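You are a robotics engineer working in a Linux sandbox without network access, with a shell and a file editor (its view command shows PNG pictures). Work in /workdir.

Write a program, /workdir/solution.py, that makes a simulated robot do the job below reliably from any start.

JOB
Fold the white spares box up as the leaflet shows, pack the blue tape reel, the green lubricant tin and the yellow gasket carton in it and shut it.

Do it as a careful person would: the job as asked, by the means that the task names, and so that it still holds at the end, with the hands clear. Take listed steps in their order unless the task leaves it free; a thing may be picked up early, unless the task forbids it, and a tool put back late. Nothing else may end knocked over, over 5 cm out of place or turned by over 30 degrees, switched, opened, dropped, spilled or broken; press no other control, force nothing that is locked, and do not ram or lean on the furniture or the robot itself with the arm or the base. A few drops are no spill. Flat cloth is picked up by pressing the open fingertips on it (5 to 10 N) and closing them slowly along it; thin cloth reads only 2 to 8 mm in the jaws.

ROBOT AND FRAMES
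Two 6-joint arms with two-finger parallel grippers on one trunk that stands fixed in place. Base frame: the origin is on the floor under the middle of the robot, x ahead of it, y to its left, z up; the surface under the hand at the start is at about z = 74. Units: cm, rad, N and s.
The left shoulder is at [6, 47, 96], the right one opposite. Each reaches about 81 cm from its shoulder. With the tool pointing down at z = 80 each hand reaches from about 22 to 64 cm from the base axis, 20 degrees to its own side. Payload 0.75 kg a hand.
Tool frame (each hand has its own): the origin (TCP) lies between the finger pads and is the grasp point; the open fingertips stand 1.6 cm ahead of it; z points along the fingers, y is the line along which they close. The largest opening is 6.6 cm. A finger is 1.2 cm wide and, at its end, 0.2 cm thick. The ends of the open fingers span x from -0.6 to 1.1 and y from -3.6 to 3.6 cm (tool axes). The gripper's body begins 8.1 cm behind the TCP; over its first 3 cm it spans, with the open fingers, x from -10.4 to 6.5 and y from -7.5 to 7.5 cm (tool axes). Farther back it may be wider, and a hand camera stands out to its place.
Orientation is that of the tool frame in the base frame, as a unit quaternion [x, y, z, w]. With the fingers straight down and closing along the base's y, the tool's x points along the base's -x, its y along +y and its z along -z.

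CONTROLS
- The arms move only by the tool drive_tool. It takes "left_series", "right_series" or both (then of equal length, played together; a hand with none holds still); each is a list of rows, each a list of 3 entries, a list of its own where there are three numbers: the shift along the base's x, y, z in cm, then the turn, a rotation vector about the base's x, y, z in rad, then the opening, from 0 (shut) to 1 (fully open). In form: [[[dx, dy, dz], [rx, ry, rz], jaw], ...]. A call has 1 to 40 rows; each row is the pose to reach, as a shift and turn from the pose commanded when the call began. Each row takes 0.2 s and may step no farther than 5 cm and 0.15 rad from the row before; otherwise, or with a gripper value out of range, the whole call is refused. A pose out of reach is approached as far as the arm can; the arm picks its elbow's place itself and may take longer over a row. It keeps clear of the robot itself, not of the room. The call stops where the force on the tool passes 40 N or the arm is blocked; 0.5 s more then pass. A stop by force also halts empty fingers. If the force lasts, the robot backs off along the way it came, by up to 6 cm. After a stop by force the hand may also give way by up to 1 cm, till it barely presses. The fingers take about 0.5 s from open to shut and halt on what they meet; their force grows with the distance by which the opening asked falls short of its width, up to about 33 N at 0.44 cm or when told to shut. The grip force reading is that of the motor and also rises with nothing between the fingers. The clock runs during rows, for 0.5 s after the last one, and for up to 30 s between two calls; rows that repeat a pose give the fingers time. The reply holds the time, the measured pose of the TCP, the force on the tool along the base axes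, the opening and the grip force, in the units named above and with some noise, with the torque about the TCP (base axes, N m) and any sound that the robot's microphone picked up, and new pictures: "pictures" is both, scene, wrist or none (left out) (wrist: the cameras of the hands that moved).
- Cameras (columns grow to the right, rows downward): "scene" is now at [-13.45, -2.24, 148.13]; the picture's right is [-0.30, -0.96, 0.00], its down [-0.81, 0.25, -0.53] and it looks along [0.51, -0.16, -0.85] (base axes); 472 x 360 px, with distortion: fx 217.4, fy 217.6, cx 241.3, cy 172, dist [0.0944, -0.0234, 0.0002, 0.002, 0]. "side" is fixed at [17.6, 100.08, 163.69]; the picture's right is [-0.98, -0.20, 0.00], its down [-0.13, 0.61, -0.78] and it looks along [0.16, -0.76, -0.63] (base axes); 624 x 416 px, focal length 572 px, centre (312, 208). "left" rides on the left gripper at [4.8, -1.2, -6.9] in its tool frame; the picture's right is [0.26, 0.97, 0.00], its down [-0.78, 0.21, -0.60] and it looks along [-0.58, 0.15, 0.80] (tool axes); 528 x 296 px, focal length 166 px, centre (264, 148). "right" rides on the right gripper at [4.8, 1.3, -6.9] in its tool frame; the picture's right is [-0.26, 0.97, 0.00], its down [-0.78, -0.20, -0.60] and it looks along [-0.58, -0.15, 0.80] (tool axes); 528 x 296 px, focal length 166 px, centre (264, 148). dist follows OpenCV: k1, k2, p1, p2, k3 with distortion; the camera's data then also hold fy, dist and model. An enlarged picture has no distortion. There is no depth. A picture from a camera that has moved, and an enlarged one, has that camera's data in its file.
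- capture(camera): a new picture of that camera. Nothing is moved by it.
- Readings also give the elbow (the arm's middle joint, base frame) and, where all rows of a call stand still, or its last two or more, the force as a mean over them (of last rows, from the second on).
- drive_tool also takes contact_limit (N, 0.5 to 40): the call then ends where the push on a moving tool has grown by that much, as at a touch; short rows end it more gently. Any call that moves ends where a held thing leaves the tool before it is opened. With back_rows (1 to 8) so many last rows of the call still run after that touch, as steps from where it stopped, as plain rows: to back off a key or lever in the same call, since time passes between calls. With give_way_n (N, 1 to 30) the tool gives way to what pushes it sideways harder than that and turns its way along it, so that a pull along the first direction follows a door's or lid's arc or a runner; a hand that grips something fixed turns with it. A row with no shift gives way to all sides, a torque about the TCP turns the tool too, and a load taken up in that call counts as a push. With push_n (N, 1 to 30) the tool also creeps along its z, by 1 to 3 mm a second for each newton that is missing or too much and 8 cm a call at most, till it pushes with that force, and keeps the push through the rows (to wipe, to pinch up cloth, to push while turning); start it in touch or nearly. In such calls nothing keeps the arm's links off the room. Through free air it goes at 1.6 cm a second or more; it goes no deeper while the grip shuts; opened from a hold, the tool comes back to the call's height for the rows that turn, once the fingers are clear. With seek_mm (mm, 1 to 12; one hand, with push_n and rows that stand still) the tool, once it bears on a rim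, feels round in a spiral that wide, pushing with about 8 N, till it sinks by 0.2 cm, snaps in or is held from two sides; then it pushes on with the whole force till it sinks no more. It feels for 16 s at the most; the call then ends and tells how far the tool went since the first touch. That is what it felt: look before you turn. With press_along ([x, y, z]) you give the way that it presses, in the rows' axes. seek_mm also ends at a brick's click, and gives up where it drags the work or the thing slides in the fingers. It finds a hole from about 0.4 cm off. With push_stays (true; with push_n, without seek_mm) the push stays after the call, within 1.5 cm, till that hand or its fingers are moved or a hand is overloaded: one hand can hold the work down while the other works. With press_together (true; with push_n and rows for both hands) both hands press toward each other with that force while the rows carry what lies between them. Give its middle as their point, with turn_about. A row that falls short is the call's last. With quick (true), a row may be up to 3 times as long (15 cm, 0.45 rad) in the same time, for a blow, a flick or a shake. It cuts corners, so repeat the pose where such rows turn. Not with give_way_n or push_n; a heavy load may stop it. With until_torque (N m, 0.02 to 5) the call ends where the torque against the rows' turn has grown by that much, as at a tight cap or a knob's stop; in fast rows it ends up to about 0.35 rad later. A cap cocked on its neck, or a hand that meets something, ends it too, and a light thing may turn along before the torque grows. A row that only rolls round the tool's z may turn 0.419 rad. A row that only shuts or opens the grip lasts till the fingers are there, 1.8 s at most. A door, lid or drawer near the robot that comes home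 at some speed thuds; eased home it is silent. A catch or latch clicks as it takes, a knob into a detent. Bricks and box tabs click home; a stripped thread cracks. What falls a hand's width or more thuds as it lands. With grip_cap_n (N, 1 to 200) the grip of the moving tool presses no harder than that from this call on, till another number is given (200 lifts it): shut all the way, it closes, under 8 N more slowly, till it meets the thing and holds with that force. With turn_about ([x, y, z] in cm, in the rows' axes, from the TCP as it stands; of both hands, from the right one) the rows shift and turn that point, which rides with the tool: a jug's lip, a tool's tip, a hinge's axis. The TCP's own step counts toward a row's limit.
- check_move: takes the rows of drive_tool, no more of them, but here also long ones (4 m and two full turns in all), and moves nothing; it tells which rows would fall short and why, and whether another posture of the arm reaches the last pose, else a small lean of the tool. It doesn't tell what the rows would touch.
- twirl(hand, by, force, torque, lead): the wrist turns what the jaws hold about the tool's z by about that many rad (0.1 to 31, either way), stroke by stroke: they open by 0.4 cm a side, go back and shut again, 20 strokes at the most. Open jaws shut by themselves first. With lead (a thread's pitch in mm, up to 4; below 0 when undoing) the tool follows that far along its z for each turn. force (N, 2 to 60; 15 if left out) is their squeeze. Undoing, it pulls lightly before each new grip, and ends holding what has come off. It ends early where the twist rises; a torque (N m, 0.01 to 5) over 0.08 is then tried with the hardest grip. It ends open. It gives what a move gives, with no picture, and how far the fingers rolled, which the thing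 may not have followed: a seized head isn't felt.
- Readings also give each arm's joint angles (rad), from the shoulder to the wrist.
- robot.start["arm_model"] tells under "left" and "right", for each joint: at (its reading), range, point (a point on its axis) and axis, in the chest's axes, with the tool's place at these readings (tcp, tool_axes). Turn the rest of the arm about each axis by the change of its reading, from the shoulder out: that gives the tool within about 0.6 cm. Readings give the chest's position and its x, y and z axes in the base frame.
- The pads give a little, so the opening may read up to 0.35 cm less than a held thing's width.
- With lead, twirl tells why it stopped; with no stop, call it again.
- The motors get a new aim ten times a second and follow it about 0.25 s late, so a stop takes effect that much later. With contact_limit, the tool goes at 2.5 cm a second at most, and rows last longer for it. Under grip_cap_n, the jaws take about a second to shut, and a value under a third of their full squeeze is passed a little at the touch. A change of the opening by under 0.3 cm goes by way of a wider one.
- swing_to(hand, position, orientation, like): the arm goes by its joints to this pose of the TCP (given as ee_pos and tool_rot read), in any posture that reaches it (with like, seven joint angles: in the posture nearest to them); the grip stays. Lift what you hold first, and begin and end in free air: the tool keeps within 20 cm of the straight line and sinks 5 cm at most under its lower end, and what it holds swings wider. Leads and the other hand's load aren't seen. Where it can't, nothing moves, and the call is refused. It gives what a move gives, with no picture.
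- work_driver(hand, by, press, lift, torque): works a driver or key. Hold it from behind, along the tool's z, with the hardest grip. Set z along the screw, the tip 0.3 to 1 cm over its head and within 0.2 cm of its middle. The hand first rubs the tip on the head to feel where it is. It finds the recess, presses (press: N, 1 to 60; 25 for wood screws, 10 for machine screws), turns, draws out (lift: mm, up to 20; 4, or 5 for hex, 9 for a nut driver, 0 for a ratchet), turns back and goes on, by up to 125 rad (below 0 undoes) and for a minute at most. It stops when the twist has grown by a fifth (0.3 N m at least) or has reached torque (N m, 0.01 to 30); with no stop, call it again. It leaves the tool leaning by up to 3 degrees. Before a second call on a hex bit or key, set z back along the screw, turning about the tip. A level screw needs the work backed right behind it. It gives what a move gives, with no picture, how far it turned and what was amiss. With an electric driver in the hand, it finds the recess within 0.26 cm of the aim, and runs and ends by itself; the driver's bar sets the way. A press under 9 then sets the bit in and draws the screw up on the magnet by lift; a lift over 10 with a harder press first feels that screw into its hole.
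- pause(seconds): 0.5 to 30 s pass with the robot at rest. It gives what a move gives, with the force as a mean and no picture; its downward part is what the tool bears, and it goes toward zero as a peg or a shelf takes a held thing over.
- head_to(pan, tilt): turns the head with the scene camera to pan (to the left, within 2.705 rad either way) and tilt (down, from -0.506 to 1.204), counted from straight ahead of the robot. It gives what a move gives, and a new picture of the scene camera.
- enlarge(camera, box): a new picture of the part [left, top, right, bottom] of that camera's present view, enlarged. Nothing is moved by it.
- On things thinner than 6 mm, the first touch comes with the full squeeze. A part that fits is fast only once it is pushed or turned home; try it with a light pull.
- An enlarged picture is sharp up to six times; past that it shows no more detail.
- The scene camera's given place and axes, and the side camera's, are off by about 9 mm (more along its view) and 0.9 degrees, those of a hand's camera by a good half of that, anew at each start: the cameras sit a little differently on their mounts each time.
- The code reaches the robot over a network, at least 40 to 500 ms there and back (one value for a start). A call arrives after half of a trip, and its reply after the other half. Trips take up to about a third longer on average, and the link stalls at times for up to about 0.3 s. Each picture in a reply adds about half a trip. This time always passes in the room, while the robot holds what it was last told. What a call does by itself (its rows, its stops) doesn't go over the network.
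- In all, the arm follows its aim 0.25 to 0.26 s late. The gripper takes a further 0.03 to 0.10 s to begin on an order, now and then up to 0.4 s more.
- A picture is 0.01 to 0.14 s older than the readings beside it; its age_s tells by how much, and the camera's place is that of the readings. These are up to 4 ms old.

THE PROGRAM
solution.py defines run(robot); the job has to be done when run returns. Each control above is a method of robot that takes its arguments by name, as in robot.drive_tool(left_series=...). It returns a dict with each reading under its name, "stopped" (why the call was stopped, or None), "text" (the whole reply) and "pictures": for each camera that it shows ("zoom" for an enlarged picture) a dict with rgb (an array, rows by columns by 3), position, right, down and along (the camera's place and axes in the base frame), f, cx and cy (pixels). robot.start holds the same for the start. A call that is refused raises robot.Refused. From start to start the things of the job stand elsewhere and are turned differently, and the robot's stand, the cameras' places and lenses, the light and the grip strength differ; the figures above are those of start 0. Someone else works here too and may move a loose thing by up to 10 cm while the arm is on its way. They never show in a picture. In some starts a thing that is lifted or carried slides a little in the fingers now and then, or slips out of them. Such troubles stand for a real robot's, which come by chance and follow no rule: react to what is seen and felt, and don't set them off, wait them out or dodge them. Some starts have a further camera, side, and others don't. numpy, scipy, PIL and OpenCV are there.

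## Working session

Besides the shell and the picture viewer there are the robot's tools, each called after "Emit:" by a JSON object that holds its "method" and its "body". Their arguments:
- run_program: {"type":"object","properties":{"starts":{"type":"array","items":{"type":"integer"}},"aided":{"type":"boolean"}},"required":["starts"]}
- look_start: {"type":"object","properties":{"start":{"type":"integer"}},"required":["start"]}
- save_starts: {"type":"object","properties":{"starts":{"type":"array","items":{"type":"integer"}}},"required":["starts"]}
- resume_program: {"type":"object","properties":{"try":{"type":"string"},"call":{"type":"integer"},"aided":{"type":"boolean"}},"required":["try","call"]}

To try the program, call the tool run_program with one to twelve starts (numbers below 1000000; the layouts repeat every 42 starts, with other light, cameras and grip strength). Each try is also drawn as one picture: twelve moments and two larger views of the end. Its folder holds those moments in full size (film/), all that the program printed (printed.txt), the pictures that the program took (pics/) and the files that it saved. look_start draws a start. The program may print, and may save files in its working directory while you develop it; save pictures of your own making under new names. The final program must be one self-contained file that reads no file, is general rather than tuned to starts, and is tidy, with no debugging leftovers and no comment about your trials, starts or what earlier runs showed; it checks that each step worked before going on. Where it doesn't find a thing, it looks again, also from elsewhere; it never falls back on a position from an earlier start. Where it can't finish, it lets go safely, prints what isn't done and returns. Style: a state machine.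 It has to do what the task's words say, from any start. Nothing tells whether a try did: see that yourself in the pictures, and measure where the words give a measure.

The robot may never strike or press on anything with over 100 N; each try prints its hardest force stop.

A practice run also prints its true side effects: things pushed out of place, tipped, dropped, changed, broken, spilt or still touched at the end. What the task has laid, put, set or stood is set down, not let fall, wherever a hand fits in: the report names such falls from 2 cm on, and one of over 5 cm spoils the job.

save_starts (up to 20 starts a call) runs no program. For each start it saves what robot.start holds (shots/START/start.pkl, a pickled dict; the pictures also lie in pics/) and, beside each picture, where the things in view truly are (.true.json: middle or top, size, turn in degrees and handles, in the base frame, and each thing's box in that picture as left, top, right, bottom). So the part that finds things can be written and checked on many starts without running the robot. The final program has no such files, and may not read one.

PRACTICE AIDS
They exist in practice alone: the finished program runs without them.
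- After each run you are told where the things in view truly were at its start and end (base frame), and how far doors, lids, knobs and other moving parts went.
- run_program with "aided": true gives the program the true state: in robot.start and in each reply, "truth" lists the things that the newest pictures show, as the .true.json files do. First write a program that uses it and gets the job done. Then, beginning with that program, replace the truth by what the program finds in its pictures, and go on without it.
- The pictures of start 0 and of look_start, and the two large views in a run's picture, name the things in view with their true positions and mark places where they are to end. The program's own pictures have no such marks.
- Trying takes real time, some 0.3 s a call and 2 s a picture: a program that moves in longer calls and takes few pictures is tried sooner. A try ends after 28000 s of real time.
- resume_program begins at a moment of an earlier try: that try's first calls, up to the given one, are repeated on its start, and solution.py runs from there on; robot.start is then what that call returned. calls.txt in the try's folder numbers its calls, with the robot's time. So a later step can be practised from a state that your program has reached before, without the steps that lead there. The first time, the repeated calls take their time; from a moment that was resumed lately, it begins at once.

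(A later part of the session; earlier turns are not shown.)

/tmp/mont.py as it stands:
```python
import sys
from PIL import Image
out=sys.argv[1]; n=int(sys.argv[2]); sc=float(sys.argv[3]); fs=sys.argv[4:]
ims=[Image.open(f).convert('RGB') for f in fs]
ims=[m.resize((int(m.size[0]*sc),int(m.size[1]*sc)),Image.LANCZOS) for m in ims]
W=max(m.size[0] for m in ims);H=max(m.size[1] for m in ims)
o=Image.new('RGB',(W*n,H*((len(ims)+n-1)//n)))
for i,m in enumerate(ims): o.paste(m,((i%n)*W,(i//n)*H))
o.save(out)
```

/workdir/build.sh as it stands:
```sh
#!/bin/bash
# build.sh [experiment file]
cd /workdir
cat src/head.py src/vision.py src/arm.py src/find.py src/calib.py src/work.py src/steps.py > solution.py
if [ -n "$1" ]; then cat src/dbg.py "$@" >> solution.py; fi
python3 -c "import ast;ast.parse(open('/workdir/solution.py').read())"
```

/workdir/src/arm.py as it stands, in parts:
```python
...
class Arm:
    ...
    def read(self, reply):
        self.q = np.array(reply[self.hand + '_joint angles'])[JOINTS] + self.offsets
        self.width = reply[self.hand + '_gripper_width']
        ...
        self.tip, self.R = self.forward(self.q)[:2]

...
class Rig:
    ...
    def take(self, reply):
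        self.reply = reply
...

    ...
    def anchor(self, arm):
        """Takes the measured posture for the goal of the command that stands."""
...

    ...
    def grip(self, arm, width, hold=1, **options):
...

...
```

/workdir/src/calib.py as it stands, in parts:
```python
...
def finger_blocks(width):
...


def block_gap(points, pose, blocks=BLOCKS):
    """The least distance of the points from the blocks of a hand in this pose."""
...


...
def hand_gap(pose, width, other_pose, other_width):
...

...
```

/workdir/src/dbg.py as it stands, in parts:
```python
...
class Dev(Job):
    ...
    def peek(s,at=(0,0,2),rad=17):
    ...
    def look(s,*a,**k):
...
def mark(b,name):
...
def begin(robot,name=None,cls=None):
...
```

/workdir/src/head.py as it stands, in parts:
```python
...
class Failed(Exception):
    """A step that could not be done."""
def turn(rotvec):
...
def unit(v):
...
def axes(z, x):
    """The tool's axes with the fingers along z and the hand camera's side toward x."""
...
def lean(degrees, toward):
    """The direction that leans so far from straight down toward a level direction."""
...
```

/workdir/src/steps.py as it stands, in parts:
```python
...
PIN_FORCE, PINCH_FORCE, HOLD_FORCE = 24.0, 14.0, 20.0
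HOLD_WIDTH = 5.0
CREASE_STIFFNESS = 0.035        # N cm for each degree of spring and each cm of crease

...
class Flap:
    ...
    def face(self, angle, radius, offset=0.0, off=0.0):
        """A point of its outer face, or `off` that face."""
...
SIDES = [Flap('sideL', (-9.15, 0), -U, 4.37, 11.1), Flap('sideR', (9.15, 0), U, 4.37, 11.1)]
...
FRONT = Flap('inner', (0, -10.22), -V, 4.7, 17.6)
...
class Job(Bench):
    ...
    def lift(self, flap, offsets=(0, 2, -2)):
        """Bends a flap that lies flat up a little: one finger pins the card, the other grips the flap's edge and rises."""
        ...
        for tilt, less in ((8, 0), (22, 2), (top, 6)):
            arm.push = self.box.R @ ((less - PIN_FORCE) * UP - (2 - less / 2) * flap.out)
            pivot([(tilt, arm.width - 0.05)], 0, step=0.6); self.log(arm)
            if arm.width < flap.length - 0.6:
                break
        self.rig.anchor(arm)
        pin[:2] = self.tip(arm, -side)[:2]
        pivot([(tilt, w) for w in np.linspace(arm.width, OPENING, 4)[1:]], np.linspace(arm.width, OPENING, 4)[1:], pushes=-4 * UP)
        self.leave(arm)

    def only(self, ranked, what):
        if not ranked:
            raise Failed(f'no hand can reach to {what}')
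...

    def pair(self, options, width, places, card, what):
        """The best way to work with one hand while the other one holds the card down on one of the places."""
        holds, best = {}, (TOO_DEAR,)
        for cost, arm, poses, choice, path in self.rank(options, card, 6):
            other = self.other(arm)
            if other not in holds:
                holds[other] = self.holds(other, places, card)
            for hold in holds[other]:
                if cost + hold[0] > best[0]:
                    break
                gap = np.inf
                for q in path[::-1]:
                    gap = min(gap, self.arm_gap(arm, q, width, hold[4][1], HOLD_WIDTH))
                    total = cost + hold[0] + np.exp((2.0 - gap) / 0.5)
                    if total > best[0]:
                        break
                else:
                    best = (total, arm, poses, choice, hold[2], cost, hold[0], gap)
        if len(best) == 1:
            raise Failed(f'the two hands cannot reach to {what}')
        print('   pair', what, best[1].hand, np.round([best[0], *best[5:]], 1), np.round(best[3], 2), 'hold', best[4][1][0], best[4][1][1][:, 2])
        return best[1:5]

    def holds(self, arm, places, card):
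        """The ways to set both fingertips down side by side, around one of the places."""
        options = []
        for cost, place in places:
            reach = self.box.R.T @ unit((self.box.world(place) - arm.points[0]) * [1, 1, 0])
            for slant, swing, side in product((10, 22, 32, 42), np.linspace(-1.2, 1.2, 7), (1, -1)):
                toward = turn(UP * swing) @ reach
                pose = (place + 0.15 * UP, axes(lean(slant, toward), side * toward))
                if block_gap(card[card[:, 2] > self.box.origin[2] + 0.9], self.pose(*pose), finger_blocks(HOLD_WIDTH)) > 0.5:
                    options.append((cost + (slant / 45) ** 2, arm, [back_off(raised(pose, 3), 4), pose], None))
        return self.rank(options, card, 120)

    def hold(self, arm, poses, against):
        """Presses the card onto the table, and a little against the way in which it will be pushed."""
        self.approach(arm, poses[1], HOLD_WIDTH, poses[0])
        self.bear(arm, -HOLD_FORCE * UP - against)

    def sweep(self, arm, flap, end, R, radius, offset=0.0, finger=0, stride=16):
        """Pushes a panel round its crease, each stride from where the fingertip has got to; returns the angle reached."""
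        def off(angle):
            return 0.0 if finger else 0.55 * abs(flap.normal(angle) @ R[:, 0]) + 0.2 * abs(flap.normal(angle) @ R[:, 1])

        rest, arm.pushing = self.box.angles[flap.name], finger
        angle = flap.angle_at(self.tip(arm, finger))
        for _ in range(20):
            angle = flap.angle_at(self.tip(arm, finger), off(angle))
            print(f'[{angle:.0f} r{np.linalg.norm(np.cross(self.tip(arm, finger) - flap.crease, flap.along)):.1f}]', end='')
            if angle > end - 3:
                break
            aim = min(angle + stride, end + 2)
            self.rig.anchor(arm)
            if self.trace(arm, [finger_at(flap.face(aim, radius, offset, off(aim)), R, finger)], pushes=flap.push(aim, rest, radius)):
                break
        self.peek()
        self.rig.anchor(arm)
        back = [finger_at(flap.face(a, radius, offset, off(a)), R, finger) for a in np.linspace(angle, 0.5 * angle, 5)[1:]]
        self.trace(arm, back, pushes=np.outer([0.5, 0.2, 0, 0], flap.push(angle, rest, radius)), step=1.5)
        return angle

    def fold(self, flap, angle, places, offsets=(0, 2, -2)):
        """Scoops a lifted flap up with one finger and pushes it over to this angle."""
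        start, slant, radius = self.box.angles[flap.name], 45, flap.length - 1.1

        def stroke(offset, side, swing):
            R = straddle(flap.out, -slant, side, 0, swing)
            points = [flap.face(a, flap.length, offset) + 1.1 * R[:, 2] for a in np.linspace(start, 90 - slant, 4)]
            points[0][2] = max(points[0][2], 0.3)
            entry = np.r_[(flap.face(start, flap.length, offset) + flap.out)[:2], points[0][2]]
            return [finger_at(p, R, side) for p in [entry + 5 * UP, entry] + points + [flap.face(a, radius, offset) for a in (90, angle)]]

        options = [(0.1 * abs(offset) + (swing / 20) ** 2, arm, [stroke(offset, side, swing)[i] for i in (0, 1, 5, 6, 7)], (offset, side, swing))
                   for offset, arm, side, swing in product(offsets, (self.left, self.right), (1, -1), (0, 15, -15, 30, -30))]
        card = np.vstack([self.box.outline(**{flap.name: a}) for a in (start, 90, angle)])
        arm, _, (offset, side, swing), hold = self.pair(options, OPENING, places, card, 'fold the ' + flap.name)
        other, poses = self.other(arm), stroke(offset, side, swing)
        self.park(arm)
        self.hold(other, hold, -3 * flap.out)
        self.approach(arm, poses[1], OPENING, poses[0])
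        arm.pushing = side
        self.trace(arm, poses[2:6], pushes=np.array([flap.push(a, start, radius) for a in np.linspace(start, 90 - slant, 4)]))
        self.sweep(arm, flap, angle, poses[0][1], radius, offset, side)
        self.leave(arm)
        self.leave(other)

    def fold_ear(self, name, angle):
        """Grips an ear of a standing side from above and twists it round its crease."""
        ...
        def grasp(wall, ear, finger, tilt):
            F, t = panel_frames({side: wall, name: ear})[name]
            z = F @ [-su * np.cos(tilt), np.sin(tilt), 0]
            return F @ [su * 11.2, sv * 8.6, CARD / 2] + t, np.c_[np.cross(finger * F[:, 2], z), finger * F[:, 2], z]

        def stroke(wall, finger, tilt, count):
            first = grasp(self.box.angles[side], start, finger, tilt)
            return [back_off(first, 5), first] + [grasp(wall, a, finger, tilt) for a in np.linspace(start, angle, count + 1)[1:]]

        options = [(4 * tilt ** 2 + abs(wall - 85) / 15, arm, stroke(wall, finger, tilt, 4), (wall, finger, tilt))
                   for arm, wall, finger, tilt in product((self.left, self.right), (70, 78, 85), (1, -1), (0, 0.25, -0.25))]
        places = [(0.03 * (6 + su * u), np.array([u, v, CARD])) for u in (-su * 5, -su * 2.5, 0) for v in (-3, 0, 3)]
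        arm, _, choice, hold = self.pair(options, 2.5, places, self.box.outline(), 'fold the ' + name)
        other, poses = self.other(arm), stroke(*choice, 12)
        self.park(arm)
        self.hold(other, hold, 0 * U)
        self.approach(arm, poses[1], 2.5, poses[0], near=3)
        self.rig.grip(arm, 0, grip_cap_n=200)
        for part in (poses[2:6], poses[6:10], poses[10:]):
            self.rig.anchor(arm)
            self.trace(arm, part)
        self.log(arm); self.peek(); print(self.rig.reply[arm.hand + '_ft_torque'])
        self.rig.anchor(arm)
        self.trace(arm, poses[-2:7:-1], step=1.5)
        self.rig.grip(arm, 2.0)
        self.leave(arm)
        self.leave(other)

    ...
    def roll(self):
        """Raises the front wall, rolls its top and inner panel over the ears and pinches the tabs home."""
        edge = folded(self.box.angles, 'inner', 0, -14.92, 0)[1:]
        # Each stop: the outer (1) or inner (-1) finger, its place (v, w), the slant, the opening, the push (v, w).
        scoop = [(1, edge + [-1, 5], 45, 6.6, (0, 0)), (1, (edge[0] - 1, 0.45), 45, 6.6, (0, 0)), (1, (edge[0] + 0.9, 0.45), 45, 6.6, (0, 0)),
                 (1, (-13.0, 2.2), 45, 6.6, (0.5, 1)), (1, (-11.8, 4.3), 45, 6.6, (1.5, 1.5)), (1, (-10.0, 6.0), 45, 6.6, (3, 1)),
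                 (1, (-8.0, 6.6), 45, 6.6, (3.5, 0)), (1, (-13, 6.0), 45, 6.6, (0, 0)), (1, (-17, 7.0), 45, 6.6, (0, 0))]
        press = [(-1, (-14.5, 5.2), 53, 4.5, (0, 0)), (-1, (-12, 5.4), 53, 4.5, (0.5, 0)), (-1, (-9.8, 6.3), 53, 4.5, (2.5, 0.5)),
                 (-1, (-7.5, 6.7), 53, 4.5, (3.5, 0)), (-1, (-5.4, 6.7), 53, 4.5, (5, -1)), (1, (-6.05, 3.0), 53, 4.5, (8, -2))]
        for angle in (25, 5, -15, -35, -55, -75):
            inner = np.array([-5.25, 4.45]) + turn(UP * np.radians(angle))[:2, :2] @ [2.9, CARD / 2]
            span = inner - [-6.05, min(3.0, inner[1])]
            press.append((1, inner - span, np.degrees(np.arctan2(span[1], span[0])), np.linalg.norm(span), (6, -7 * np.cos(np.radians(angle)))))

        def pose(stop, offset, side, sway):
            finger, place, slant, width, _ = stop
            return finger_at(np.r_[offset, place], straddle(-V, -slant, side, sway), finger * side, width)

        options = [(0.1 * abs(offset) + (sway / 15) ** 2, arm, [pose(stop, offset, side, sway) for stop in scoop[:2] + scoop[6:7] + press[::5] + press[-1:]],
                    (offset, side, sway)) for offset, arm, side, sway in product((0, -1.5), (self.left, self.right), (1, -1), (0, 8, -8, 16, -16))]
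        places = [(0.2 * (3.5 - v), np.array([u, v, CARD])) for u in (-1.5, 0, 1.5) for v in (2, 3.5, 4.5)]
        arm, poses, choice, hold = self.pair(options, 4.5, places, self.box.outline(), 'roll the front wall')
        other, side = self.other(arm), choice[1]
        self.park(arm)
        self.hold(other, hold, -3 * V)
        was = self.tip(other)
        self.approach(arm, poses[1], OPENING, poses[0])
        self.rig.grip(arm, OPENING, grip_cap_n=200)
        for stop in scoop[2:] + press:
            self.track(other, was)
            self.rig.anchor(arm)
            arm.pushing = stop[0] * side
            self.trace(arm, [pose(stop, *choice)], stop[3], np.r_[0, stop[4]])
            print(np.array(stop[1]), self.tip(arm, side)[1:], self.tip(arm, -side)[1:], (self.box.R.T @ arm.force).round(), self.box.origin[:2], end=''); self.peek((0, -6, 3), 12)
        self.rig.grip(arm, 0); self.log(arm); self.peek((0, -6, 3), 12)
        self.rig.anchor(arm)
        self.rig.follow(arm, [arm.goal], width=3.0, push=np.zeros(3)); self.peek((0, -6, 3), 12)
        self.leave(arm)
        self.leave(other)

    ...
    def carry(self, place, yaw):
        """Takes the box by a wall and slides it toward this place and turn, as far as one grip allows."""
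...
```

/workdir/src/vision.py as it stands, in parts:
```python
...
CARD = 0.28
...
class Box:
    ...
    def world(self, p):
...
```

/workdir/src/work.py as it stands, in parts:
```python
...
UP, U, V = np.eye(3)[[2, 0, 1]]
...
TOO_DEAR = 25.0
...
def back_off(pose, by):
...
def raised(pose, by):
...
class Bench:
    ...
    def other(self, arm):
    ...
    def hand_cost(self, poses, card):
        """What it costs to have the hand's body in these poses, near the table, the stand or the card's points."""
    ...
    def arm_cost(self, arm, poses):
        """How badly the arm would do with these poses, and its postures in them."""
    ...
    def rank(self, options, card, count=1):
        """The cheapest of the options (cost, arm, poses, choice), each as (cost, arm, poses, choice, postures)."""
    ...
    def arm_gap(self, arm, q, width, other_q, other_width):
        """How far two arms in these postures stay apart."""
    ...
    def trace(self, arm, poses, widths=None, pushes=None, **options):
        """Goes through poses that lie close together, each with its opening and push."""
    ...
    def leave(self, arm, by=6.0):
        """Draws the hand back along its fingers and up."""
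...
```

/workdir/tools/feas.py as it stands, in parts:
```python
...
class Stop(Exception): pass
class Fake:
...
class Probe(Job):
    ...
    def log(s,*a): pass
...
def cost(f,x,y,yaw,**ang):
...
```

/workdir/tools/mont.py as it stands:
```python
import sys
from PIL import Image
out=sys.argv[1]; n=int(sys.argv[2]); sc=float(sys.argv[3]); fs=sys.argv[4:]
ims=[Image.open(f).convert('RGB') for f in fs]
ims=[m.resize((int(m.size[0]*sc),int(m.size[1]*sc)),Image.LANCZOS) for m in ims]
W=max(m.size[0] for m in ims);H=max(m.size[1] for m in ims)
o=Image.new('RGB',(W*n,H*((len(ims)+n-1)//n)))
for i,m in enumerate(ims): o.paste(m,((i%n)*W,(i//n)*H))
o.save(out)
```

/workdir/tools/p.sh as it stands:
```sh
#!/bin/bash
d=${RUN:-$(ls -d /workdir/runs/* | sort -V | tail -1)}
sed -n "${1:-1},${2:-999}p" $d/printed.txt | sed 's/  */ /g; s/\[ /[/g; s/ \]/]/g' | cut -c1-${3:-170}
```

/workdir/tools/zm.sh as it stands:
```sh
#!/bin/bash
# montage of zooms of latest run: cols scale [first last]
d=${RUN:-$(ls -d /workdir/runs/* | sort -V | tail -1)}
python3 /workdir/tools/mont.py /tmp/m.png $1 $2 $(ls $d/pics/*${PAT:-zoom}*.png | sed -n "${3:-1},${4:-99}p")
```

```bash
cd /workdir; python3 - <<'E'
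s=open('src/steps.py').read()
s=s.replace("""                if block_gap(card[card[:, 2] > self.box.origin[2] + 0.9], self.pose(*pose), finger_blocks(HOLD_WIDTH)) > 0.5:
                    options.append((cost + (slant / 45) ** 2, arm, [back_off(raised(pose, 3), 4), pose], None))
""","""                for width in (5.0, 3.0, 1.0):
                    if block_gap(card[card[:, 2] > self.box.origin[2] + 0.9], self.pose(*pose), finger_blocks(width)) > 0.6:
                        options.append((cost + (slant / 45) ** 2 + 0.4 * (5 - width), arm, [back_off(raised(pose, 3), 4), pose], width))
                        break
""")
s=s.replace("hold[4][1], HOLD_WIDTH))","hold[4][1], hold[3]))").replace("choice, hold[2], cost, hold[0], gap)","choice, hold[2:4], cost, hold[0], gap)")
s=s.replace("\nHOLD_WIDTH = 5.0","")
s=s.replace("""    def hold(self, arm, poses, against):""","""    def hold(self, arm, poses, width, against):""").replace("poses[1], HOLD_WIDTH, poses[0])","poses[1], width, poses[0])").replace("self.hold(other, hold,","self.hold(other, *hold,")
s=s.replace("'hold', best[4][1][0], best[4][1][1][:, 2])","'hold', best[4][0][1][0], best[4][0][1][1][:, 2], best[4][1])")
open('src/steps.py','w').write(s)
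E
cat > /tmp/f.py <<'E'
exec(open('/workdir/tools/feas.py').read())
ang=dict(sideL=69,sideR=69,earFL=78,earFR=78,earBL=80,earBR=80,inner=17)
for y in (0,4,8,12):
  print(y,[(cost(lambda p:p.roll(),x,y,0,**ang),cost(lambda p:p.lift(FRONT),x,y,0,**{**ang,'inner':0})) for x in (31,35,39)])
E
python3 -u /tmp/f.py | sed 's/np.float64//g'
cat > /tmp/e.py <<'E'
def run(robot):
    b=begin(robot,'lf'); rig=b.rig; L,Rr=b.left,b.right; robot=b.robot
    b.look(); print(b.box.angles)
    f=SIDES[1]
    for _ in range(3):
        b.lift(f); b.look()
        if b.box.angles[f.name]>9: break
    mark(b,'l2')
    b.fold(f,136,[(0.05*(6+u),f.out*u+v*V+CARD*UP) for u in (-5,-2.5,0) for v in (-3,0,3)]); b.look()
    for e in ('earFR','earBR'):
        b.fold_ear(e,160); b.look()
    mark(b,'ears')
    for _ in range(3):
        b.carry(np.array([35,3]),0); b.look()
        if abs(b.box.yaw)<0.1: break
    mark(b,'y0')
    for _ in range(2):
        b.lift(FRONT); b.look()
        if b.box.angles['top']+b.box.angles['inner']>6: break
    mark(b,'lf2')
    b.watch=('front','top','inner')
    b.roll(); b.look(); mark(b,'front')
E
./build.sh /tmp/e.py
```

```text
0 [('  -  ', ' 0.6r'), ('  -  ', ' 1.1r'), ('  -  ', ' 2.8r')]
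4 [('  -  ', ' 3.4r'), ('  -  ', '  -  '), ('  -  ', '  -  ')]
8 [('25.0r', ' 1.8l'), ('  -  ', ' 3.9l'), ('  -  ', '  -  ')]
12 [('24.5r', ' 1.5l'), ('  -  ', ' 1.1l'), ('  -  ', ' 1.6l')]
```

Emit:
{"method": "resume_program", "body": {"try": "037_start31", "call": 211, "aided": true}}

```text
start 31: the program crashed; ended at 701 s after 118 calls; force stops 0; side effects: none; picture: runs/039_start31/film.png
truly, at the start (base frame, cm): white spares box middle [33.6, -0.5, 74.1], turned -74.0 degrees; blue tape reel middle [49.9, -18.2, 74.8], turned -95.0 degrees; white spares box inside top [33.7, -0.5, 74.3], turned -74.0 degrees; green lubricant tin middle [34.8, -20.5, 74.9], turned -124.0 degrees; yellow gasket carton middle [58.3, -18.8, 74.9], turned 120.0 degrees; black diffuser middle [36.1, -34.2, 75.2], turned -90.0 degrees; black diffuser middle [27.3, -34.2, 75.2], turned -90.0 degrees; black diffuser middle [44.9, -34.2, 75.2], turned -90.0 degrees; white spares box back wall middle [41.3, 1.8, 74.1], turned to -0.0 degrees (shut 90.0, open 0.0); white spares box left side middle [30.4, 10.3, 74.1], turned to 0.0 degrees (shut 90.0, open 0.0); white spares box left back ear middle [38.1, 12.6, 74.1], turned to 0.0 degrees (shut 90.0, open 0.0); cream impeller middle [36.1, -43.0, 75.0], turned -73.0 degrees; white spares box front wall middle [25.8, -2.8, 74.1], turned to -0.0 degrees (shut 90.0, open 0.0); white spares box left front ear middle [22.4, 8.0, 74.1], turned to -0.0 degrees (shut 90.0, open 0.0); white spares box wall top middle [23.4, -3.5, 74.1], turned to -0.0 degrees (shut 90.0, open 0.0); cream impeller middle [27.3, -43.0, 75.0], turned -90.0 degrees
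truly, at the end (base frame, cm): white spares box middle [34.2, 3.9, 74.2], turned 1.0 degrees; blue tape reel middle [49.9, -18.2, 74.8], turned -95.0 degrees; white spares box inside top [34.2, 4.1, 74.3], turned 1.0 degrees; green lubricant tin middle [34.8, -20.5, 74.9], turned -124.0 degrees; yellow gasket carton middle [58.3, -18.8, 74.9], turned 120.0 degrees; white spares box left front ear middle [26.4, -2.3, 77.4], turned to 79.4 degrees (shut 90.0, open 0.0); white spares box front wall middle [34.4, -4.2, 74.2], turned to -0.1 degrees (shut 90.0, open 0.0); white spares box inner wall middle [34.5, -9.0, 74.9], turned to 18.0 degrees (shut 90.0, open 0.0); white spares box wall top middle [34.4, -6.7, 74.2], turned to 1.4 degrees (shut 90.0, open 0.0); white spares box right front ear middle [41.8, -2.1, 77.1], turned to 77.6 degrees (shut 90.0, open 0.0); white spares box left side middle [24.0, 3.7, 76.0], turned to 58.7 degrees (shut 90.0, open 0.0); white spares box left back ear middle [26.0, 9.6, 77.2], turned to 84.1 degrees (shut 90.0, open 0.0); white spares box right side middle [44.1, 4.1, 76.2], turned to 69.6 degrees (shut 90.0, open 0.0); white spares box right back ear middle [41.8, 10.0, 77.0], turned to 79.4 degrees (shut 90.0, open 0.0); white spares box back wall middle [34.1, 12.0, 74.2], turned to 0.0 degrees (shut 90.0, open 0.0); white spares box lid middle [34.0, 19.5, 74.1], turned to 0.0 degrees (shut 90.0, open 0.0)
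truly, parts that move: white spares box back wall turns from 90 (shut) to 0 (open) degrees: -0 at the start, -0.1 to 0.3 on the way, 0 at the end; white spares box left side turns from 90 (shut) to 0 (open) degrees: 0 at the start, 0 to 61.1 on the way, 58.7 at the end; white spares box left back ear turns from 90 (shut) to 0 (open) degrees: 0 at the start, 0 to 84.5 on the way, 84.1 at the end; white spares box front wall turns from 90 (shut) to 0 (open) degrees: -0 at the start, -0.2 to 0.3 on the way, -0.1 at the end; white spares box left front ear turns from 90 (shut) to 0 (open) degrees: -0 at the start, -0 to 79.9 on the way, 79.4 at the end; white spares box wall top turns from 90 (shut) to 0 (open) degrees: -0 at the start, -0.1 to 14.9 on the way, 1.4 at the end; white spares box right side turns from 90 (shut) to 0 (open) degrees: 4.5 at the start, 4.5 to 140.6 on the way, 69.6 at the end; white spares box right front ear turns from 90 (shut) to 0 (open) degrees: -0.3 at the start, -11.2 to 139.6 on the way, 77.6 at the end
-78.0, 0) sideR 73 earBR -1 earFR -1
   pair fold the earFR right [2.9 2.5 0.4 3.3] [85.   -1.   -0.25] hold [-5.    0.    0.43] [ 0.27 -0.26 -0.93] 5.0
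 r [ 7.68 -3.31  2.63] goal [ 8.3  -2.72  2.27] F [ 9. -5.  7.] w 0.66 ff 23.3
   see ([35.0, 4.0, 74.1], -78.0, 0) sideR 79 sideL 59 earFR 140
[-0.19, 0.52, 1.33]
   see ([34.9, 4.3, 74.1], -78.0, 0) sideR 70 earFR 78
   pair fold the earBR right [1.6 1.4 0.2 3.4] [78.    1.    0.25] hold [-5.    0.    0.43] [ 0.13 -0.12 -0.98] 5.0
 r [8.04 3.08 2.68] goal [8.57 2.72 2.36] F [-0. -5. -1.] w 0.5 ff 23.6
   see ([34.9, 4.5, 74.1], -77.0, 0) earBR 145
[0.35, -0.08, -1.29]
   see ([34.7, 4.6, 74.1], -78.0, 0) earBR 80
== mark ears call 293
   carry right 4.8 0.75 [9.86 0.   2.06] [-0.33  0.3  -0.9 ]
 r [6.05 8.2  2.  ] goal [6.12 8.18 2.06] F [ 0. -0.  0.] w 0.19 ff 23.2
   see ([34.5, 3.7, 74.1], -19.0, 0) 
   carry right 3.4 1 [ 9.87 -2.    2.06] [-0.3   0.52 -0.8 ]
 r [10.29  1.02  2.18] goal [10.26  0.96  2.06] F [-5. -8.  2.] w 0.21 ff 23.4
   see ([34.6, 3.1, 74.1], 1.0, 0) 
== mark y0 call 317
   lift inner right 3.6 [-2.   -8.82  0.28] -1 7
   travel via 3 3.1 1.5
level r [ -2.09 -15.2    0.06] [-2.02 -8.76  0.32] goal [ -2.   -12.12   0.17] F [ 1. -2. 22.] w 6.45 ff 0.1
shut r [ -2.13 -15.11   0.02] [-2.03 -8.93  0.26] goal [ -2.   -12.12   0.17] F [ 1. -2. 25.] w 6.18 ff 12.9
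 r [ -2.08 -14.94   1.03] [-1.96 -8.89  0.31] goal [ -2.03 -11.97   0.71] F [ 2. -8. 25.] w 6.09 ff 13.6
 r [ -2.09 -14.46   2.36] [-1.96 -8.89  0.35] goal [ -2.03 -11.73   1.41] F [  1. -12.  27.] w 5.93 ff 13.3
 r [ -2.15 -13.52   3.25] [-2.11 -9.45  0.34] goal [ -2.03 -11.25   2.09] F [ -3. -15.  28.] w 5.01 ff 11.7
   see ([34.2, 3.9, 74.2], 1.0, 0) inner 18
== mark lf2 call 329
Traceback (most recent call last):
  File "solution.py", line 1335, in run
    b.roll(); b.look(); mark(b,'front')
    ~~~~~~^^
  File "solution.py", line 1169, in roll
    arm, poses, choice, hold = self.pair(options, 4.5, places, self.box.outline(), 'roll the front wall')
                               ~~~~~~~~~^^^^^^^^^^^^^^^^^^^^^^^^^^^^^^^^^^^^^^^^^^^^^^^^^^^^^^^^^^^^^^^^^
  File "solution.py", line 1041, in pair
    raise Failed(f'the two hands cannot reach to {what}')
sol.Failed: the two hands cannot reach to roll the front wall
```

```bash
cd /workdir; cat > /tmp/f.py <<'E'
exec(open('/workdir/tools/feas.py').read())
ang=dict(sideL=69,sideR=69,earFL=78,earFR=78,earBL=80,earBR=80,inner=17)
class Dbg(Probe):
    def pair(s,options,width,places,card,what):
        for c,arm,poses,ch,path in s.rank(options,card,2):
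            H=s.holds(s.other(arm),places,card)
            print(round(c,1),ch,len(H))
            G=[[s.arm_gap(arm,q,width,h[4][1],h[3]) for q in path] for h in H]
            for i in np.argsort([-min(g) for g in G])[:4]:
                h=H[i]; print('  ',round(h[0],1),h[2][1][0],h[2][1][1][:,2],h[2][1][1][:,0],h[3],np.round(G[i],1))
            print('  max slant',max(np.degrees(np.arccos(-h[2][1][1][2,2])) for h in H), H[-1][0])
        raise Stop(0,'')
P=Dbg(Fake())
cost(lambda p:p.roll(),34.7,3.3,0,**ang)
E
python3 /tmp/f.py | sed 's/np.float64//g'
```

```text
3.2 (0, -1, 0) 120
   0.2 [0.   4.5  0.43] [-0.2  -0.32 -0.93] [ 0.5   0.78 -0.37] 5.0 [10.2 12.5  3.1 15.   5.2 -1.2 -0.7]
   0.9 [0.   4.5  0.43] [ 0.22 -0.3  -0.93] [-0.55  0.75 -0.37] 5.0 [10.2 12.5  3.2 15.   5.3 -1.2 -0.6]
   0.2 [0.   4.5  0.43] [-0.2  -0.32 -0.93] [-0.5  -0.78  0.37] 5.0 [11.3 13.1  3.6 15.3  5.2 -1.1 -1.2]
   0.5 [1.5  4.5  0.43] [ 0.33 -0.18 -0.93] [-0.81  0.46 -0.37] 5.0 [10.1 11.   3.6 13.2  2.9 -1.2 -0.7]
  max slant 21.999999999999996 0.9646460057492895
3.5 (-1.5, -1, 0) 120
   0.5 [1.5  4.5  0.43] [ 0.33 -0.18 -0.93] [-0.81  0.46 -0.37] 5.0 [ 9.8 10.8  2.6 13.   2.8 -1.  -1.1]
   0.2 [0.   4.5  0.43] [-0.2  -0.32 -0.93] [-0.5  -0.78  0.37] 5.0 [11.4 13.4  3.8 15.4  5.2 -1.1 -1.1]
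   0.4 [1.5  3.5  0.43] [-0.2  -0.32 -0.93] [-0.49 -0.79  0.37] 5.0 [10.7 12.7  3.7 14.7  4.9 -1.1 -1.1]
   0.6 [0.   4.5  0.43] [ 0.32 -0.19 -0.93] [-0.8   0.48 -0.37] 5.0 [10.3 11.2  3.8 13.4  3.  -1.2 -0.8]
  max slant 21.999999999999996 0.9646460057492895
```

```bash
cd /workdir; python3 - <<'E'
s=open('src/steps.py').read()
a=s.index("    def pair(self"); b=s.index("    def hold(self")
s=s[:a]+'''    def pair(self, options, width, places, card, what):
        """The best way to work with one hand while the other one holds the card down on one of the places."""
        holds, solved, best = {}, {}, (TOO_DEAR,)
        for cost, arm, poses, choice, path in self.rank(options, card, 6):
            other, order = self.other(arm), list(poses)
            if other not in holds:
                holds[other] = self.holds(other, places, card)
            for number, (hold_cost, hold, opening) in enumerate(holds[other]):
                if cost + hold_cost > best[0]:
                    break
                least = 2.0 - 0.5 * np.log(best[0] - cost - hold_cost)
                tight = next((i for i, pose in enumerate(order) if hand_gap(pose, width, hold[1], opening) < least), None)
                if tight is not None:
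                    order.insert(0, order.pop(tight))
                    continue
                if (other, number) not in solved:
                    solved[other, number] = self.arm_cost(other, hold)
                more, postures = solved[other, number]
                if cost + hold_cost + more < best[0]:
                    gap = min(self.arm_gap(arm, q, width, postures[1], opening) for q in path)
                    total = cost + hold_cost + more + np.exp((2.0 - gap) / 0.5)
                    if total < best[0]:
                        best = (total, arm, poses, choice, (hold, opening), cost, hold_cost + more, gap)
        if len(best) == 1:
            raise Failed(f'the two hands cannot reach to {what}')
        print('   pair', what, best[1].hand, np.round([best[0], *best[5:]], 1), np.round(best[3], 2), 'hold', best[4][0][1][0], best[4][0][1][1][:, 2], best[4][1])
        return best[1:5]

    def holds(self, arm, places, card):
        """The ways to set both fingertips down side by side around one of the places: (cost, poses, opening)."""
        options, standing = [], card[card[:, 2] > self.box.origin[2] + 0.9]
        for cost, place in places:
            reach = self.box.R.T @ unit((self.box.world(place) - arm.points[0]) * [1, 1, 0])
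            for slant, swing, side in product((10, 22, 32, 42), np.linspace(-1.2, 1.2, 7), (1, -1)):
                toward = turn(UP * swing) @ reach
                pose = (place + 0.15 * UP, axes(lean(slant, toward), side * toward))
                for width in (5.0, 3.0, 1.0):
                    if block_gap(standing, self.pose(*pose), finger_blocks(width)) > 0.6:
                        options.append((cost + (slant / 45) ** 2 + 0.4 * (5 - width) + self.hand_cost([pose], card),
                                        [back_off(raised(pose, 3), 4), pose], width))
                        break
        return sorted(options, key=lambda o: o[0])

'''+s[b:]
open('src/steps.py','w').write(s)
E
cat > /tmp/f.py <<'E'
exec(open('/workdir/tools/feas.py').read())
ang=dict(sideL=69,sideR=69,earFL=78,earFR=78,earBL=80,earBR=80,inner=17)
for y in (0,4,8,12):
  t=time.time();print(y,[cost(lambda p:p.roll(),x,y,0,**ang) for x in (31,35,39)],time.time()-t)
P=Probe(Fake()); Probe.pair=Job.pair; P.park=lambda *a:(_ for _ in ()).throw(Stop(0,'')); cost(lambda p:p.roll(),34.6,3.7,1,**ang)
E
python3 -u /tmp/f.py | sed 's/np.float64//g'
```

```text
0 [' 9.3r', ' 8.8r', ' 7.5r'] 2.684304714202881
4 [' 9.5r', ' 8.1r', ' 7.6r'] 2.8549582958221436
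8 [' 9.0r', ' 8.4r', '10.0r'] 2.7263071537017822
12 ['11.0r', '14.3r', '  -  '] 2.6461265087127686
   pair roll the front wall right [8.9 3.4 4.4 2. ] [-1.5 -1.   0. ] hold [0.   4.5  0.43] [-0.12 -0.66 -0.74] 1.0
```

```bash
cd /workdir; cat > /tmp/e.py <<'E'
def run(robot):
    b=begin(robot,'lf2'); rig=b.rig; L,Rr=b.left,b.right; robot=b.robot
    b.look(); print({k:round(v) for k,v in b.box.angles.items()})
    assert b.box.angles['sideR']>50
    for _ in range(2):
        if b.box.angles['top']+b.box.angles['inner']>6: break
        b.lift(FRONT); b.look()
    b.watch=('front','top','inner')
    b.roll(); b.look(); mark(b,'front')
E
./build.sh /tmp/e.py
```

```text
(no output)
```

Emit:
{"method": "resume_program", "body": {"try": "039_start31", "call": 329, "aided": true}}

```text
start 31: the program ran to its end; ended at 770 s after 56 calls; force stops 2, the hardest at 42 N; side effects: none; picture: runs/040_start31/film.png
truly, at the start (base frame, cm): white spares box middle [33.6, -0.5, 74.1], turned -74.0 degrees; blue tape reel middle [49.9, -18.2, 74.8], turned -95.0 degrees; white spares box inside top [33.7, -0.5, 74.3], turned -74.0 degrees; green lubricant tin middle [34.8, -20.5, 74.9], turned -124.0 degrees; yellow gasket carton middle [58.3, -18.8, 74.9], turned 120.0 degrees; black diffuser middle [36.1, -34.2, 75.2], turned -90.0 degrees; black diffuser middle [27.3, -34.2, 75.2], turned -90.0 degrees; black diffuser middle [44.9, -34.2, 75.2], turned -90.0 degrees; white spares box back wall middle [41.3, 1.8, 74.1], turned to -0.0 degrees (shut 90.0, open 0.0); white spares box left side middle [30.4, 10.3, 74.1], turned to 0.0 degrees (shut 90.0, open 0.0); white spares box left back ear middle [38.1, 12.6, 74.1], turned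 to 0.0 degrees (shut 90.0, open 0.0); cream impeller middle [36.1, -43.0, 75.0], turned -73.0 degrees; white spares box front wall middle [25.8, -2.8, 74.1], turned to -0.0 degrees (shut 90.0, open 0.0); white spares box left front ear middle [22.4, 8.0, 74.1], turned to -0.0 degrees (shut 90.0, open 0.0); white spares box wall top middle [23.4, -3.5, 74.1], turned to -0.0 degrees (shut 90.0, open 0.0); cream impeller middle [27.3, -43.0, 75.0], turned -90.0 degrees
truly, at the end (base frame, cm): white spares box middle [34.9, 4.9, 74.1], turned 0.0 degrees; blue tape reel middle [49.9, -18.2, 74.8], turned -95.0 degrees; white spares box inside top [34.9, 5.1, 74.3], turned 0.0 degrees; green lubricant tin middle [34.8, -20.5, 74.9], turned -124.0 degrees; yellow gasket carton middle [58.3, -18.8, 74.9], turned 120.0 degrees; white spares box inner wall middle [34.9, -2.2, 80.7], turned to 39.7 degrees (shut 90.0, open 0.0); white spares box back wall middle [34.9, 13.0, 74.2], turned to 0.0 degrees (shut 90.0, open 0.0); white spares box right back ear middle [43.2, 10.9, 77.3], turned to 79.8 degrees (shut 90.0, open 0.0); white spares box wall top middle [34.9, -2.8, 78.4], turned to 3.0 degrees (shut 90.0, open 0.0); white spares box left back ear middle [26.1, 10.7, 77.4], turned to 84.1 degrees (shut 90.0, open 0.0); white spares box lid middle [34.9, 20.5, 74.2], turned to 0.0 degrees (shut 90.0, open 0.0); white spares box front wall middle [34.9, -1.9, 76.1], turned to 66.9 degrees (shut 90.0, open 0.0); white spares box left front ear middle [26.3, -0.7, 77.6], turned to 90.0 degrees (shut 90.0, open 0.0); white spares box right front ear middle [43.0, -0.7, 77.4], turned to 90.5 degrees (shut 90.0, open 0.0); white spares box right side middle [45.2, 4.9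, 76.0], turned to 57.0 degrees (shut 90.0, open 0.0); white spares box right lid wing middle [45.2, 20.8, 74.2], turned to 0.3 degrees (shut 90.0, open 0.0)
truly, parts that move: white spares box back wall turns from 90 (shut) to 0 (open) degrees: -0 at the start, -0.2 to 6.4 on the way, 0 at the end; white spares box left side turns from 90 (shut) to 0 (open) degrees: 0 at the start, 0 to 68.1 on the way, 47.1 at the end; white spares box left back ear turns from 90 (shut) to 0 (open) degrees: 0 at the start, 0 to 84.5 on the way, 84.1 at the end; white spares box front wall turns from 90 (shut) to 0 (open) degrees: -0 at the start, -0.2 to 117.1 on the way, 66.9 at the end; white spares box left front ear turns from 90 (shut) to 0 (open) degrees: -0 at the start, -0 to 155.4 on the way, 90 at the end; white spares box wall top turns from 90 (shut) to 0 (open) degrees: -0 at the start, -0 to 15 on the way, 3 at the end; white spares box right side turns from 90 (shut) to 0 (open) degrees: 4.5 at the start, 4.5 to 141.2 on the way, 57 at the end; white spares box right front ear turns from 90 (shut) to 0 (open) degrees: -0.3 at the start, -12.4 to 157.5 on the way, 90.5 at the end
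   7.15] [-12.25  11.81] [ 4.  3. -3.] [34.82  3.78]   see ([34.3, 4.1, 74.1], -1.0, 0) front 28 top 1 inner 18
[-14.5   5.2] [-17.35   1.53] [-14.63   5.08] [2. 2. 2.] [34.9   3.84]   see ([34.3, 4.1, 74.1], -1.0, 0) front 28 top 1 inner 18
[-12.    5.4] [-15.13   1.91] [-12.41   5.54] [-5. -9.  7.] [34.92  3.83]   see ([34.3, 4.2, 74.1], -1.0, 0) front 22 top 7 inner 32
[-9.8  6.3] [-11.57   3.27] [-8.94  6.97] [-3. -5.  6.] [34.86  3.88]   see ([34.3, 4.2, 74.1], -1.0, 0) front 35 top 13 inner 56
[-7.5  6.7] [-10.18   3.12] [-7.46  6.76] [-1. -6.  6.] [34.86  3.88]   see ([34.3, 4.2, 74.1], -1.0, 0) front 38 top 13 inner 72
[-5.4  6.7] [-8.09  3.01] [-5.35  6.61] [-1. -6.  4.] [34.86  3.88]   see ([34.3, 4.2, 74.1], -1.0, 0) earFL 84 front 56 top 11 inner 78
[-6.05  3.  ] [-5.58  2.99] [-2.84  6.66] [ -1. -10.   5.] [34.86  3.88]   see ([34.3, 4.2, 74.1], -1.0, 0) earFR 104 earFL 109 front 95 top 4 inner 51
[-6.05  3.  ] [-5.74  2.91] [-2.32  5.7 ] [-1. -3.  4.] [34.86  3.88]   see ([34.3, 4.2, 74.1], -1.0, 0) sideL 63 earFR 123 earFL 124 front 100 top 7 inner 60
[-6.05  3.  ] [-5.59  3.53] [-2.01  5.32] [-12. -19.  21.] [34.93  3.94]   see ([34.4, 4.3, 74.1], -1.0, 0) sideL 66 earFR 127 earFL 130 front 101 top 14 inner 57
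   STOP 371 stopped in row 5 (right hand): the force on the tool passed its limit at 40 N (the readings are from after the
[-6.05  3.  ] [-5.33  3.93] [-1.75  5.27] [2. 3. 2.] [34.9   4.03]   see ([34.5, 4.5, 74.1], -1.0, 0) earFR 135 earFL 133 front 102 top 12 inner 61
[-6.05  2.9 ] [-4.09  4.31] [-0.72  4.61] [ -5. -18.  15.] [34.94  4.11]   see ([34.6, 4.8, 74.1], -1.0, 0) sideR 58 sideL 57 earFR 150 earFL 150 front 111 top 9 inner 64
[-6.05  2.15] [-4.46  4.39] [-1.67  4.55] [ -9. -19.  26.] [35.35  4.55]   see ([34.9, 4.8, 74.1], 0.0, 0) sideR 61 sideL 60 earFR 154 earFL 154 front 111 top 10 inner 67
   STOP 377 stopped in row 4 (right hand): the force on the tool passed its limit at 42 N (the readings are from after the
[-6.05  1.69] [-4.72  4.15] [-2.    4.28] [2. 1. 2.] [35.51  4.77]   see ([34.9, 4.8, 74.1], 0.0, 0) sideR 59 sideL 54 earFR 157 front 111 top 9 inner 73
 r [-2.01 -3.42  4.65] goal [-2.19 -3.36  4.21] F [-0. -1.  3.] w 0.0 ff 17.1
   see ([34.9, 4.9, 74.1], 0.0, 0) sideR 52 sideL 51 earFR 153 earFL 152 front 116 top 7 inner 48
   see ([34.9, 4.9, 74.1], 0.0, 0) sideL 47 earFL 146 front 117 top 7 inner 48
   see ([34.9, 4.9, 74.1], 0.0, 0) sideR 57 earFR 90 earFL 90 front 67 top 3 inner 40
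== mark front call 385
```

```bash
cd /workdir; tools/p.sh 1 12 160; tools/zm.sh 6 0.42
```

```text
 see ([34.4, 3.7, 74.2], 0.0, 0) sideR 70 sideL 57 earBR 80 earBL 84 earFR 79 earFL 79 inner 16
{'sideR': 70, 'sideL': 57, 'earBR': 80, 'earBL': 84, 'earFR': 79, 'earFL': 79, 'front': 0, 'top': 1, 'inner': 16, 'back': 0, 'lid': 0, 'wingR': 0, 'wingL': 0, '
 pair roll the front wall right [8. 3.5 3.5 2.] [-1.5 -1. 0.] hold [0. 4.5 0.43] [-0.11 -0.66 -0.74] 3.0
[-13.89 0.45] [-14.08 0.35] [-9.43 5.01] [-4. -3. 2.] [34.81 3.6] see ([34.3, 4.0, 74.1], -1.0, 0) top 1 inner 16
[-13. 2.2] [-12.99 1.99] [-8.33 6.64] [-1. -3. -5.] [34.85 3.68] see ([34.3, 4.0, 74.2], -1.0, 1) front 7 top 4 inner 22
[-11.8 4.3] [-11.68 4.38] [-7.04 9.04] [-1. -5. -4.] [34.85 3.68] see ([34.3, 4.1, 74.8], -1.0, 6) front 12 top 6 inner 25 back 6
[-10. 6.] [-9.73 6.31] [-5.13 11.01] [2. -4. -3.] [34.85 3.7] see ([34.3, 4.1, 74.8], -1.0, 6) front 37 top 8 inner 27
[-8. 6.6] [-7.74 6.79] [-3.13 11.49] [-1. -7. 1.] [34.85 3.7] see ([34.3, 4.1, 74.5], -1.0, 3) front 61 top 6 inner 25 back 4
[-13. 6.] [-13.22 5.66] [-8.5 10.23] [3. 3. -3.] [34.78 3.77] see ([34.3, 4.1, 74.1], -1.0, 0) front 28 top 1 inner 18 back 1
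[-17. 7.] [-16.89 7.15] [-12.25 11.81] [4. 3. -3.] [34.82 3.78] see ([34.3, 4.1, 74.1], -1.0, 0) front 28 top 1 inner 18
[-14.5 5.2] [-17.35 1.53] [-14.63 5.08] [2. 2. 2.] [34.9 3.84] see ([34.3, 4.1, 74.1], -1.0, 0) front 28 top 1 inner 18
[-12. 5.4] [-15.13 1.91] [-12.41 5.54] [-5. -9. 7.] [34.92 3.83] see ([34.3, 4.2, 74.1], -1.0, 0) front 22 top 7 inner 32
```

View /tmp/m.png

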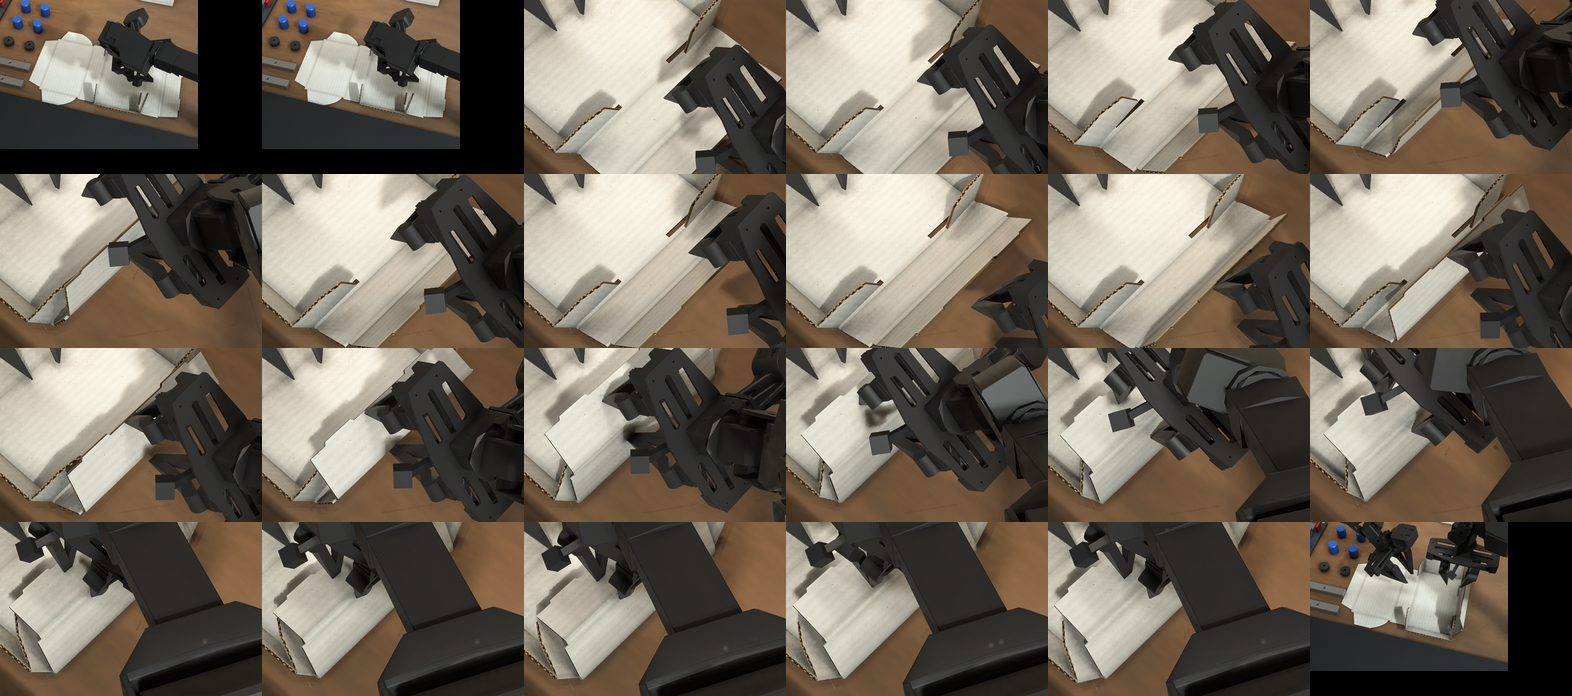

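```bash
cd /workdir; python3 - <<'E'
s=open('src/steps.py').read()
s=s.replace("""        self.peek()
        self.rig.anchor(arm)
        back =""","""        self.peek(); self.log(arm)
        self.rig.take(self.robot.pause(seconds=6)); self.peek()
        self.rig.anchor(arm)
        back =""")
s=s.replace("abs(wall - 85) / 15","abs(wall - 88) / 8").replace("(70, 78, 85), (1, -1)","(76, 82, 88), (1, -1)")
s=s.replace("self.trace(arm, poses[-2:7:-1], step=1.5)","self.trace(arm, poses[-2:7:-1] + [grasp(self.box.angles[side], angle / 2, *choice[1:])], step=1.5)")
s=s.replace("; print(self.rig.reply[arm.hand + '_ft_torque'])","; print(self.rig.reply[arm.hand + '_ft_torque'][2])")
a=s.index("        press = [(-1"); b=s.index("        def pose(stop")
s=s[:a]+'''        press = [(-1, (-14.5, 5.2), 53, 4.5, (0, 0)), (-1, (-12, 5.4), 53, 4.5, (0.5, 0)), (-1, (-9.8, 6.5), 53, 4.5, (1.5, 0.5)),
                 (-1, (-7.5, 7.0), 53, 4.7, (2, 0)), (-1, (-5.4, 7.0), 53, 4.9, (3, -1)), (-1, (-4.0, 6.7), 53, 4.7, (4, -2))]
        for angle, wall in ((15, 82), (-2, 85), (-20, 87), (-38, 88), (-55, 88), (-70, 88)):
            crease = np.array([-5.91 - 4.9 * np.cos(np.radians(wall)), 5.0]) + np.array([0.5, -0.4]) * (20 - angle) / 90
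            inner = crease + turn(UP * np.radians(angle))[:2, :2] @ [2.8, CARD / 2]
            outer = FRONT.face(wall, 2.8, 0)[1:] + [4.31, 0]
            outer[1] = min(outer[1], inner[1] - 0.22 * (inner[0] - outer[0]))
            span = inner - outer
            press.append((1, outer, np.degrees(np.arctan2(span[1], span[0])), np.linalg.norm(span), (4, -5 * np.cos(np.radians(angle)))))

'''+s[b:]
s=s.replace("places = [(0.2 * (3.5 - v), np.array([u, v, CARD])) for u in (-1.5, 0, 1.5) for v in (2, 3.5, 4.5)]","places = [(0.6 * v, np.array([u, v, CARD])) for u in (-1.5, 0, 1.5) for v in (1, 2.2, 3.4)]")
s=s.replace("""        self.rig.grip(arm, 0); self.log(arm); self.peek((0, -6, 3), 12)
""","""        self.rig.grip(arm, 0); self.log(arm); self.peek((0, -6, 3), 12)
        self.leave(other); self.peek((0, -6, 3), 12)
        self.rig.anchor(arm)
        self.trace(arm, [pose((1, (-6.05, 1.6), 0, 0.9, None), *choice)], 0, np.array([0, 0, -6.0])); self.log(arm); self.peek((0, -6, 3), 12)
""")
s=s.replace("""        self.leave(arm)
        self.leave(other)

    def wall_grasps""","""        self.leave(arm)

    def wall_grasps""")
open('src/steps.py','w').write(s)
E
cat > /tmp/f.py <<'E'
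exec(open('/workdir/tools/feas.py').read())
ang=dict(sideL=80,sideR=80,earFL=58,earFR=58,earBL=60,earBR=60,inner=17)
P=Probe(Fake()); Probe.pair=Job.pair; P.park=lambda *a:(_ for _ in ()).throw(Stop(0,'')); print(cost(lambda p:p.roll(),34.6,3.7,1,**ang))
for e in ('earFL','earFR','earBR','earBL'): print(cost(lambda p:p.fold_ear(e,118),36,3,-80,sideL=80,sideR=80))
E
python3 -u /tmp/f.py | sed 's/np.float64//g'
cat > /tmp/e.py <<'E'
def run(robot):
    b=begin(robot,'lsideR'); rig=b.rig; L,Rr=b.left,b.right; robot=b.robot
    b.look()
    f=SIDES[1]
    b.fold(f,156,[(0.05*(6+u),f.out*u+v*V+CARD*UP) for u in (-5,-2.5,0) for v in (-3,0,3)]); b.look()
    b.carry(np.array([36.5,3]),np.radians(-80)); b.look()
    for e in ('earFL','earFR','earBR','earBL'):
        b.fold_ear(e,118); b.look()
    mark(b,'ears')
    for _ in range(3):
        b.carry(np.array([35,2.5]),0); b.look()
        if abs(b.box.yaw)<0.1: break
    mark(b,'y0')
    for _ in range(2):
        b.lift(FRONT); b.look()
        if b.box.angles['top']+b.box.angles['inner']>6: break
    mark(b,'lf2')
    b.watch=('front','top','inner')
    b.roll(); b.look(); mark(b,'front')
E
./build.sh /tmp/e.py
```

```text
   pair roll the front wall right [7.1 3.4 2.7 2. ] [-1.5 -1.   0. ] hold [1.5  3.4  0.43] [-0.29 -0.45 -0.85] 5.0
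 0.0
   pair fold the earFL left [1.9 1.4 0.5 3.2] [88.    1.   -0.25] hold [5.   3.   0.43] [-0.37  0.   -0.93] 5.0
 0.0
   pair fold the earFR right [1.9 1.6 0.1 2.9] [88.    1.   -0.25] hold [-5.    3.    0.43] [ 0.15  0.09 -0.98] 5.0
 0.0
   pair fold the earBR right [1.8 0.6 1.1 3.2] [88.    1.    0.25] hold [-5.   -3.    0.43] [ 0.37  0.   -0.93] 5.0
 0.0
   pair fold the earBL left [1.2 0.6 0.5 3.1] [88.   -1.    0.25] hold [ 5.   -3.    0.43] [-0.37 -0.02 -0.93] 5.0
 0.0
```

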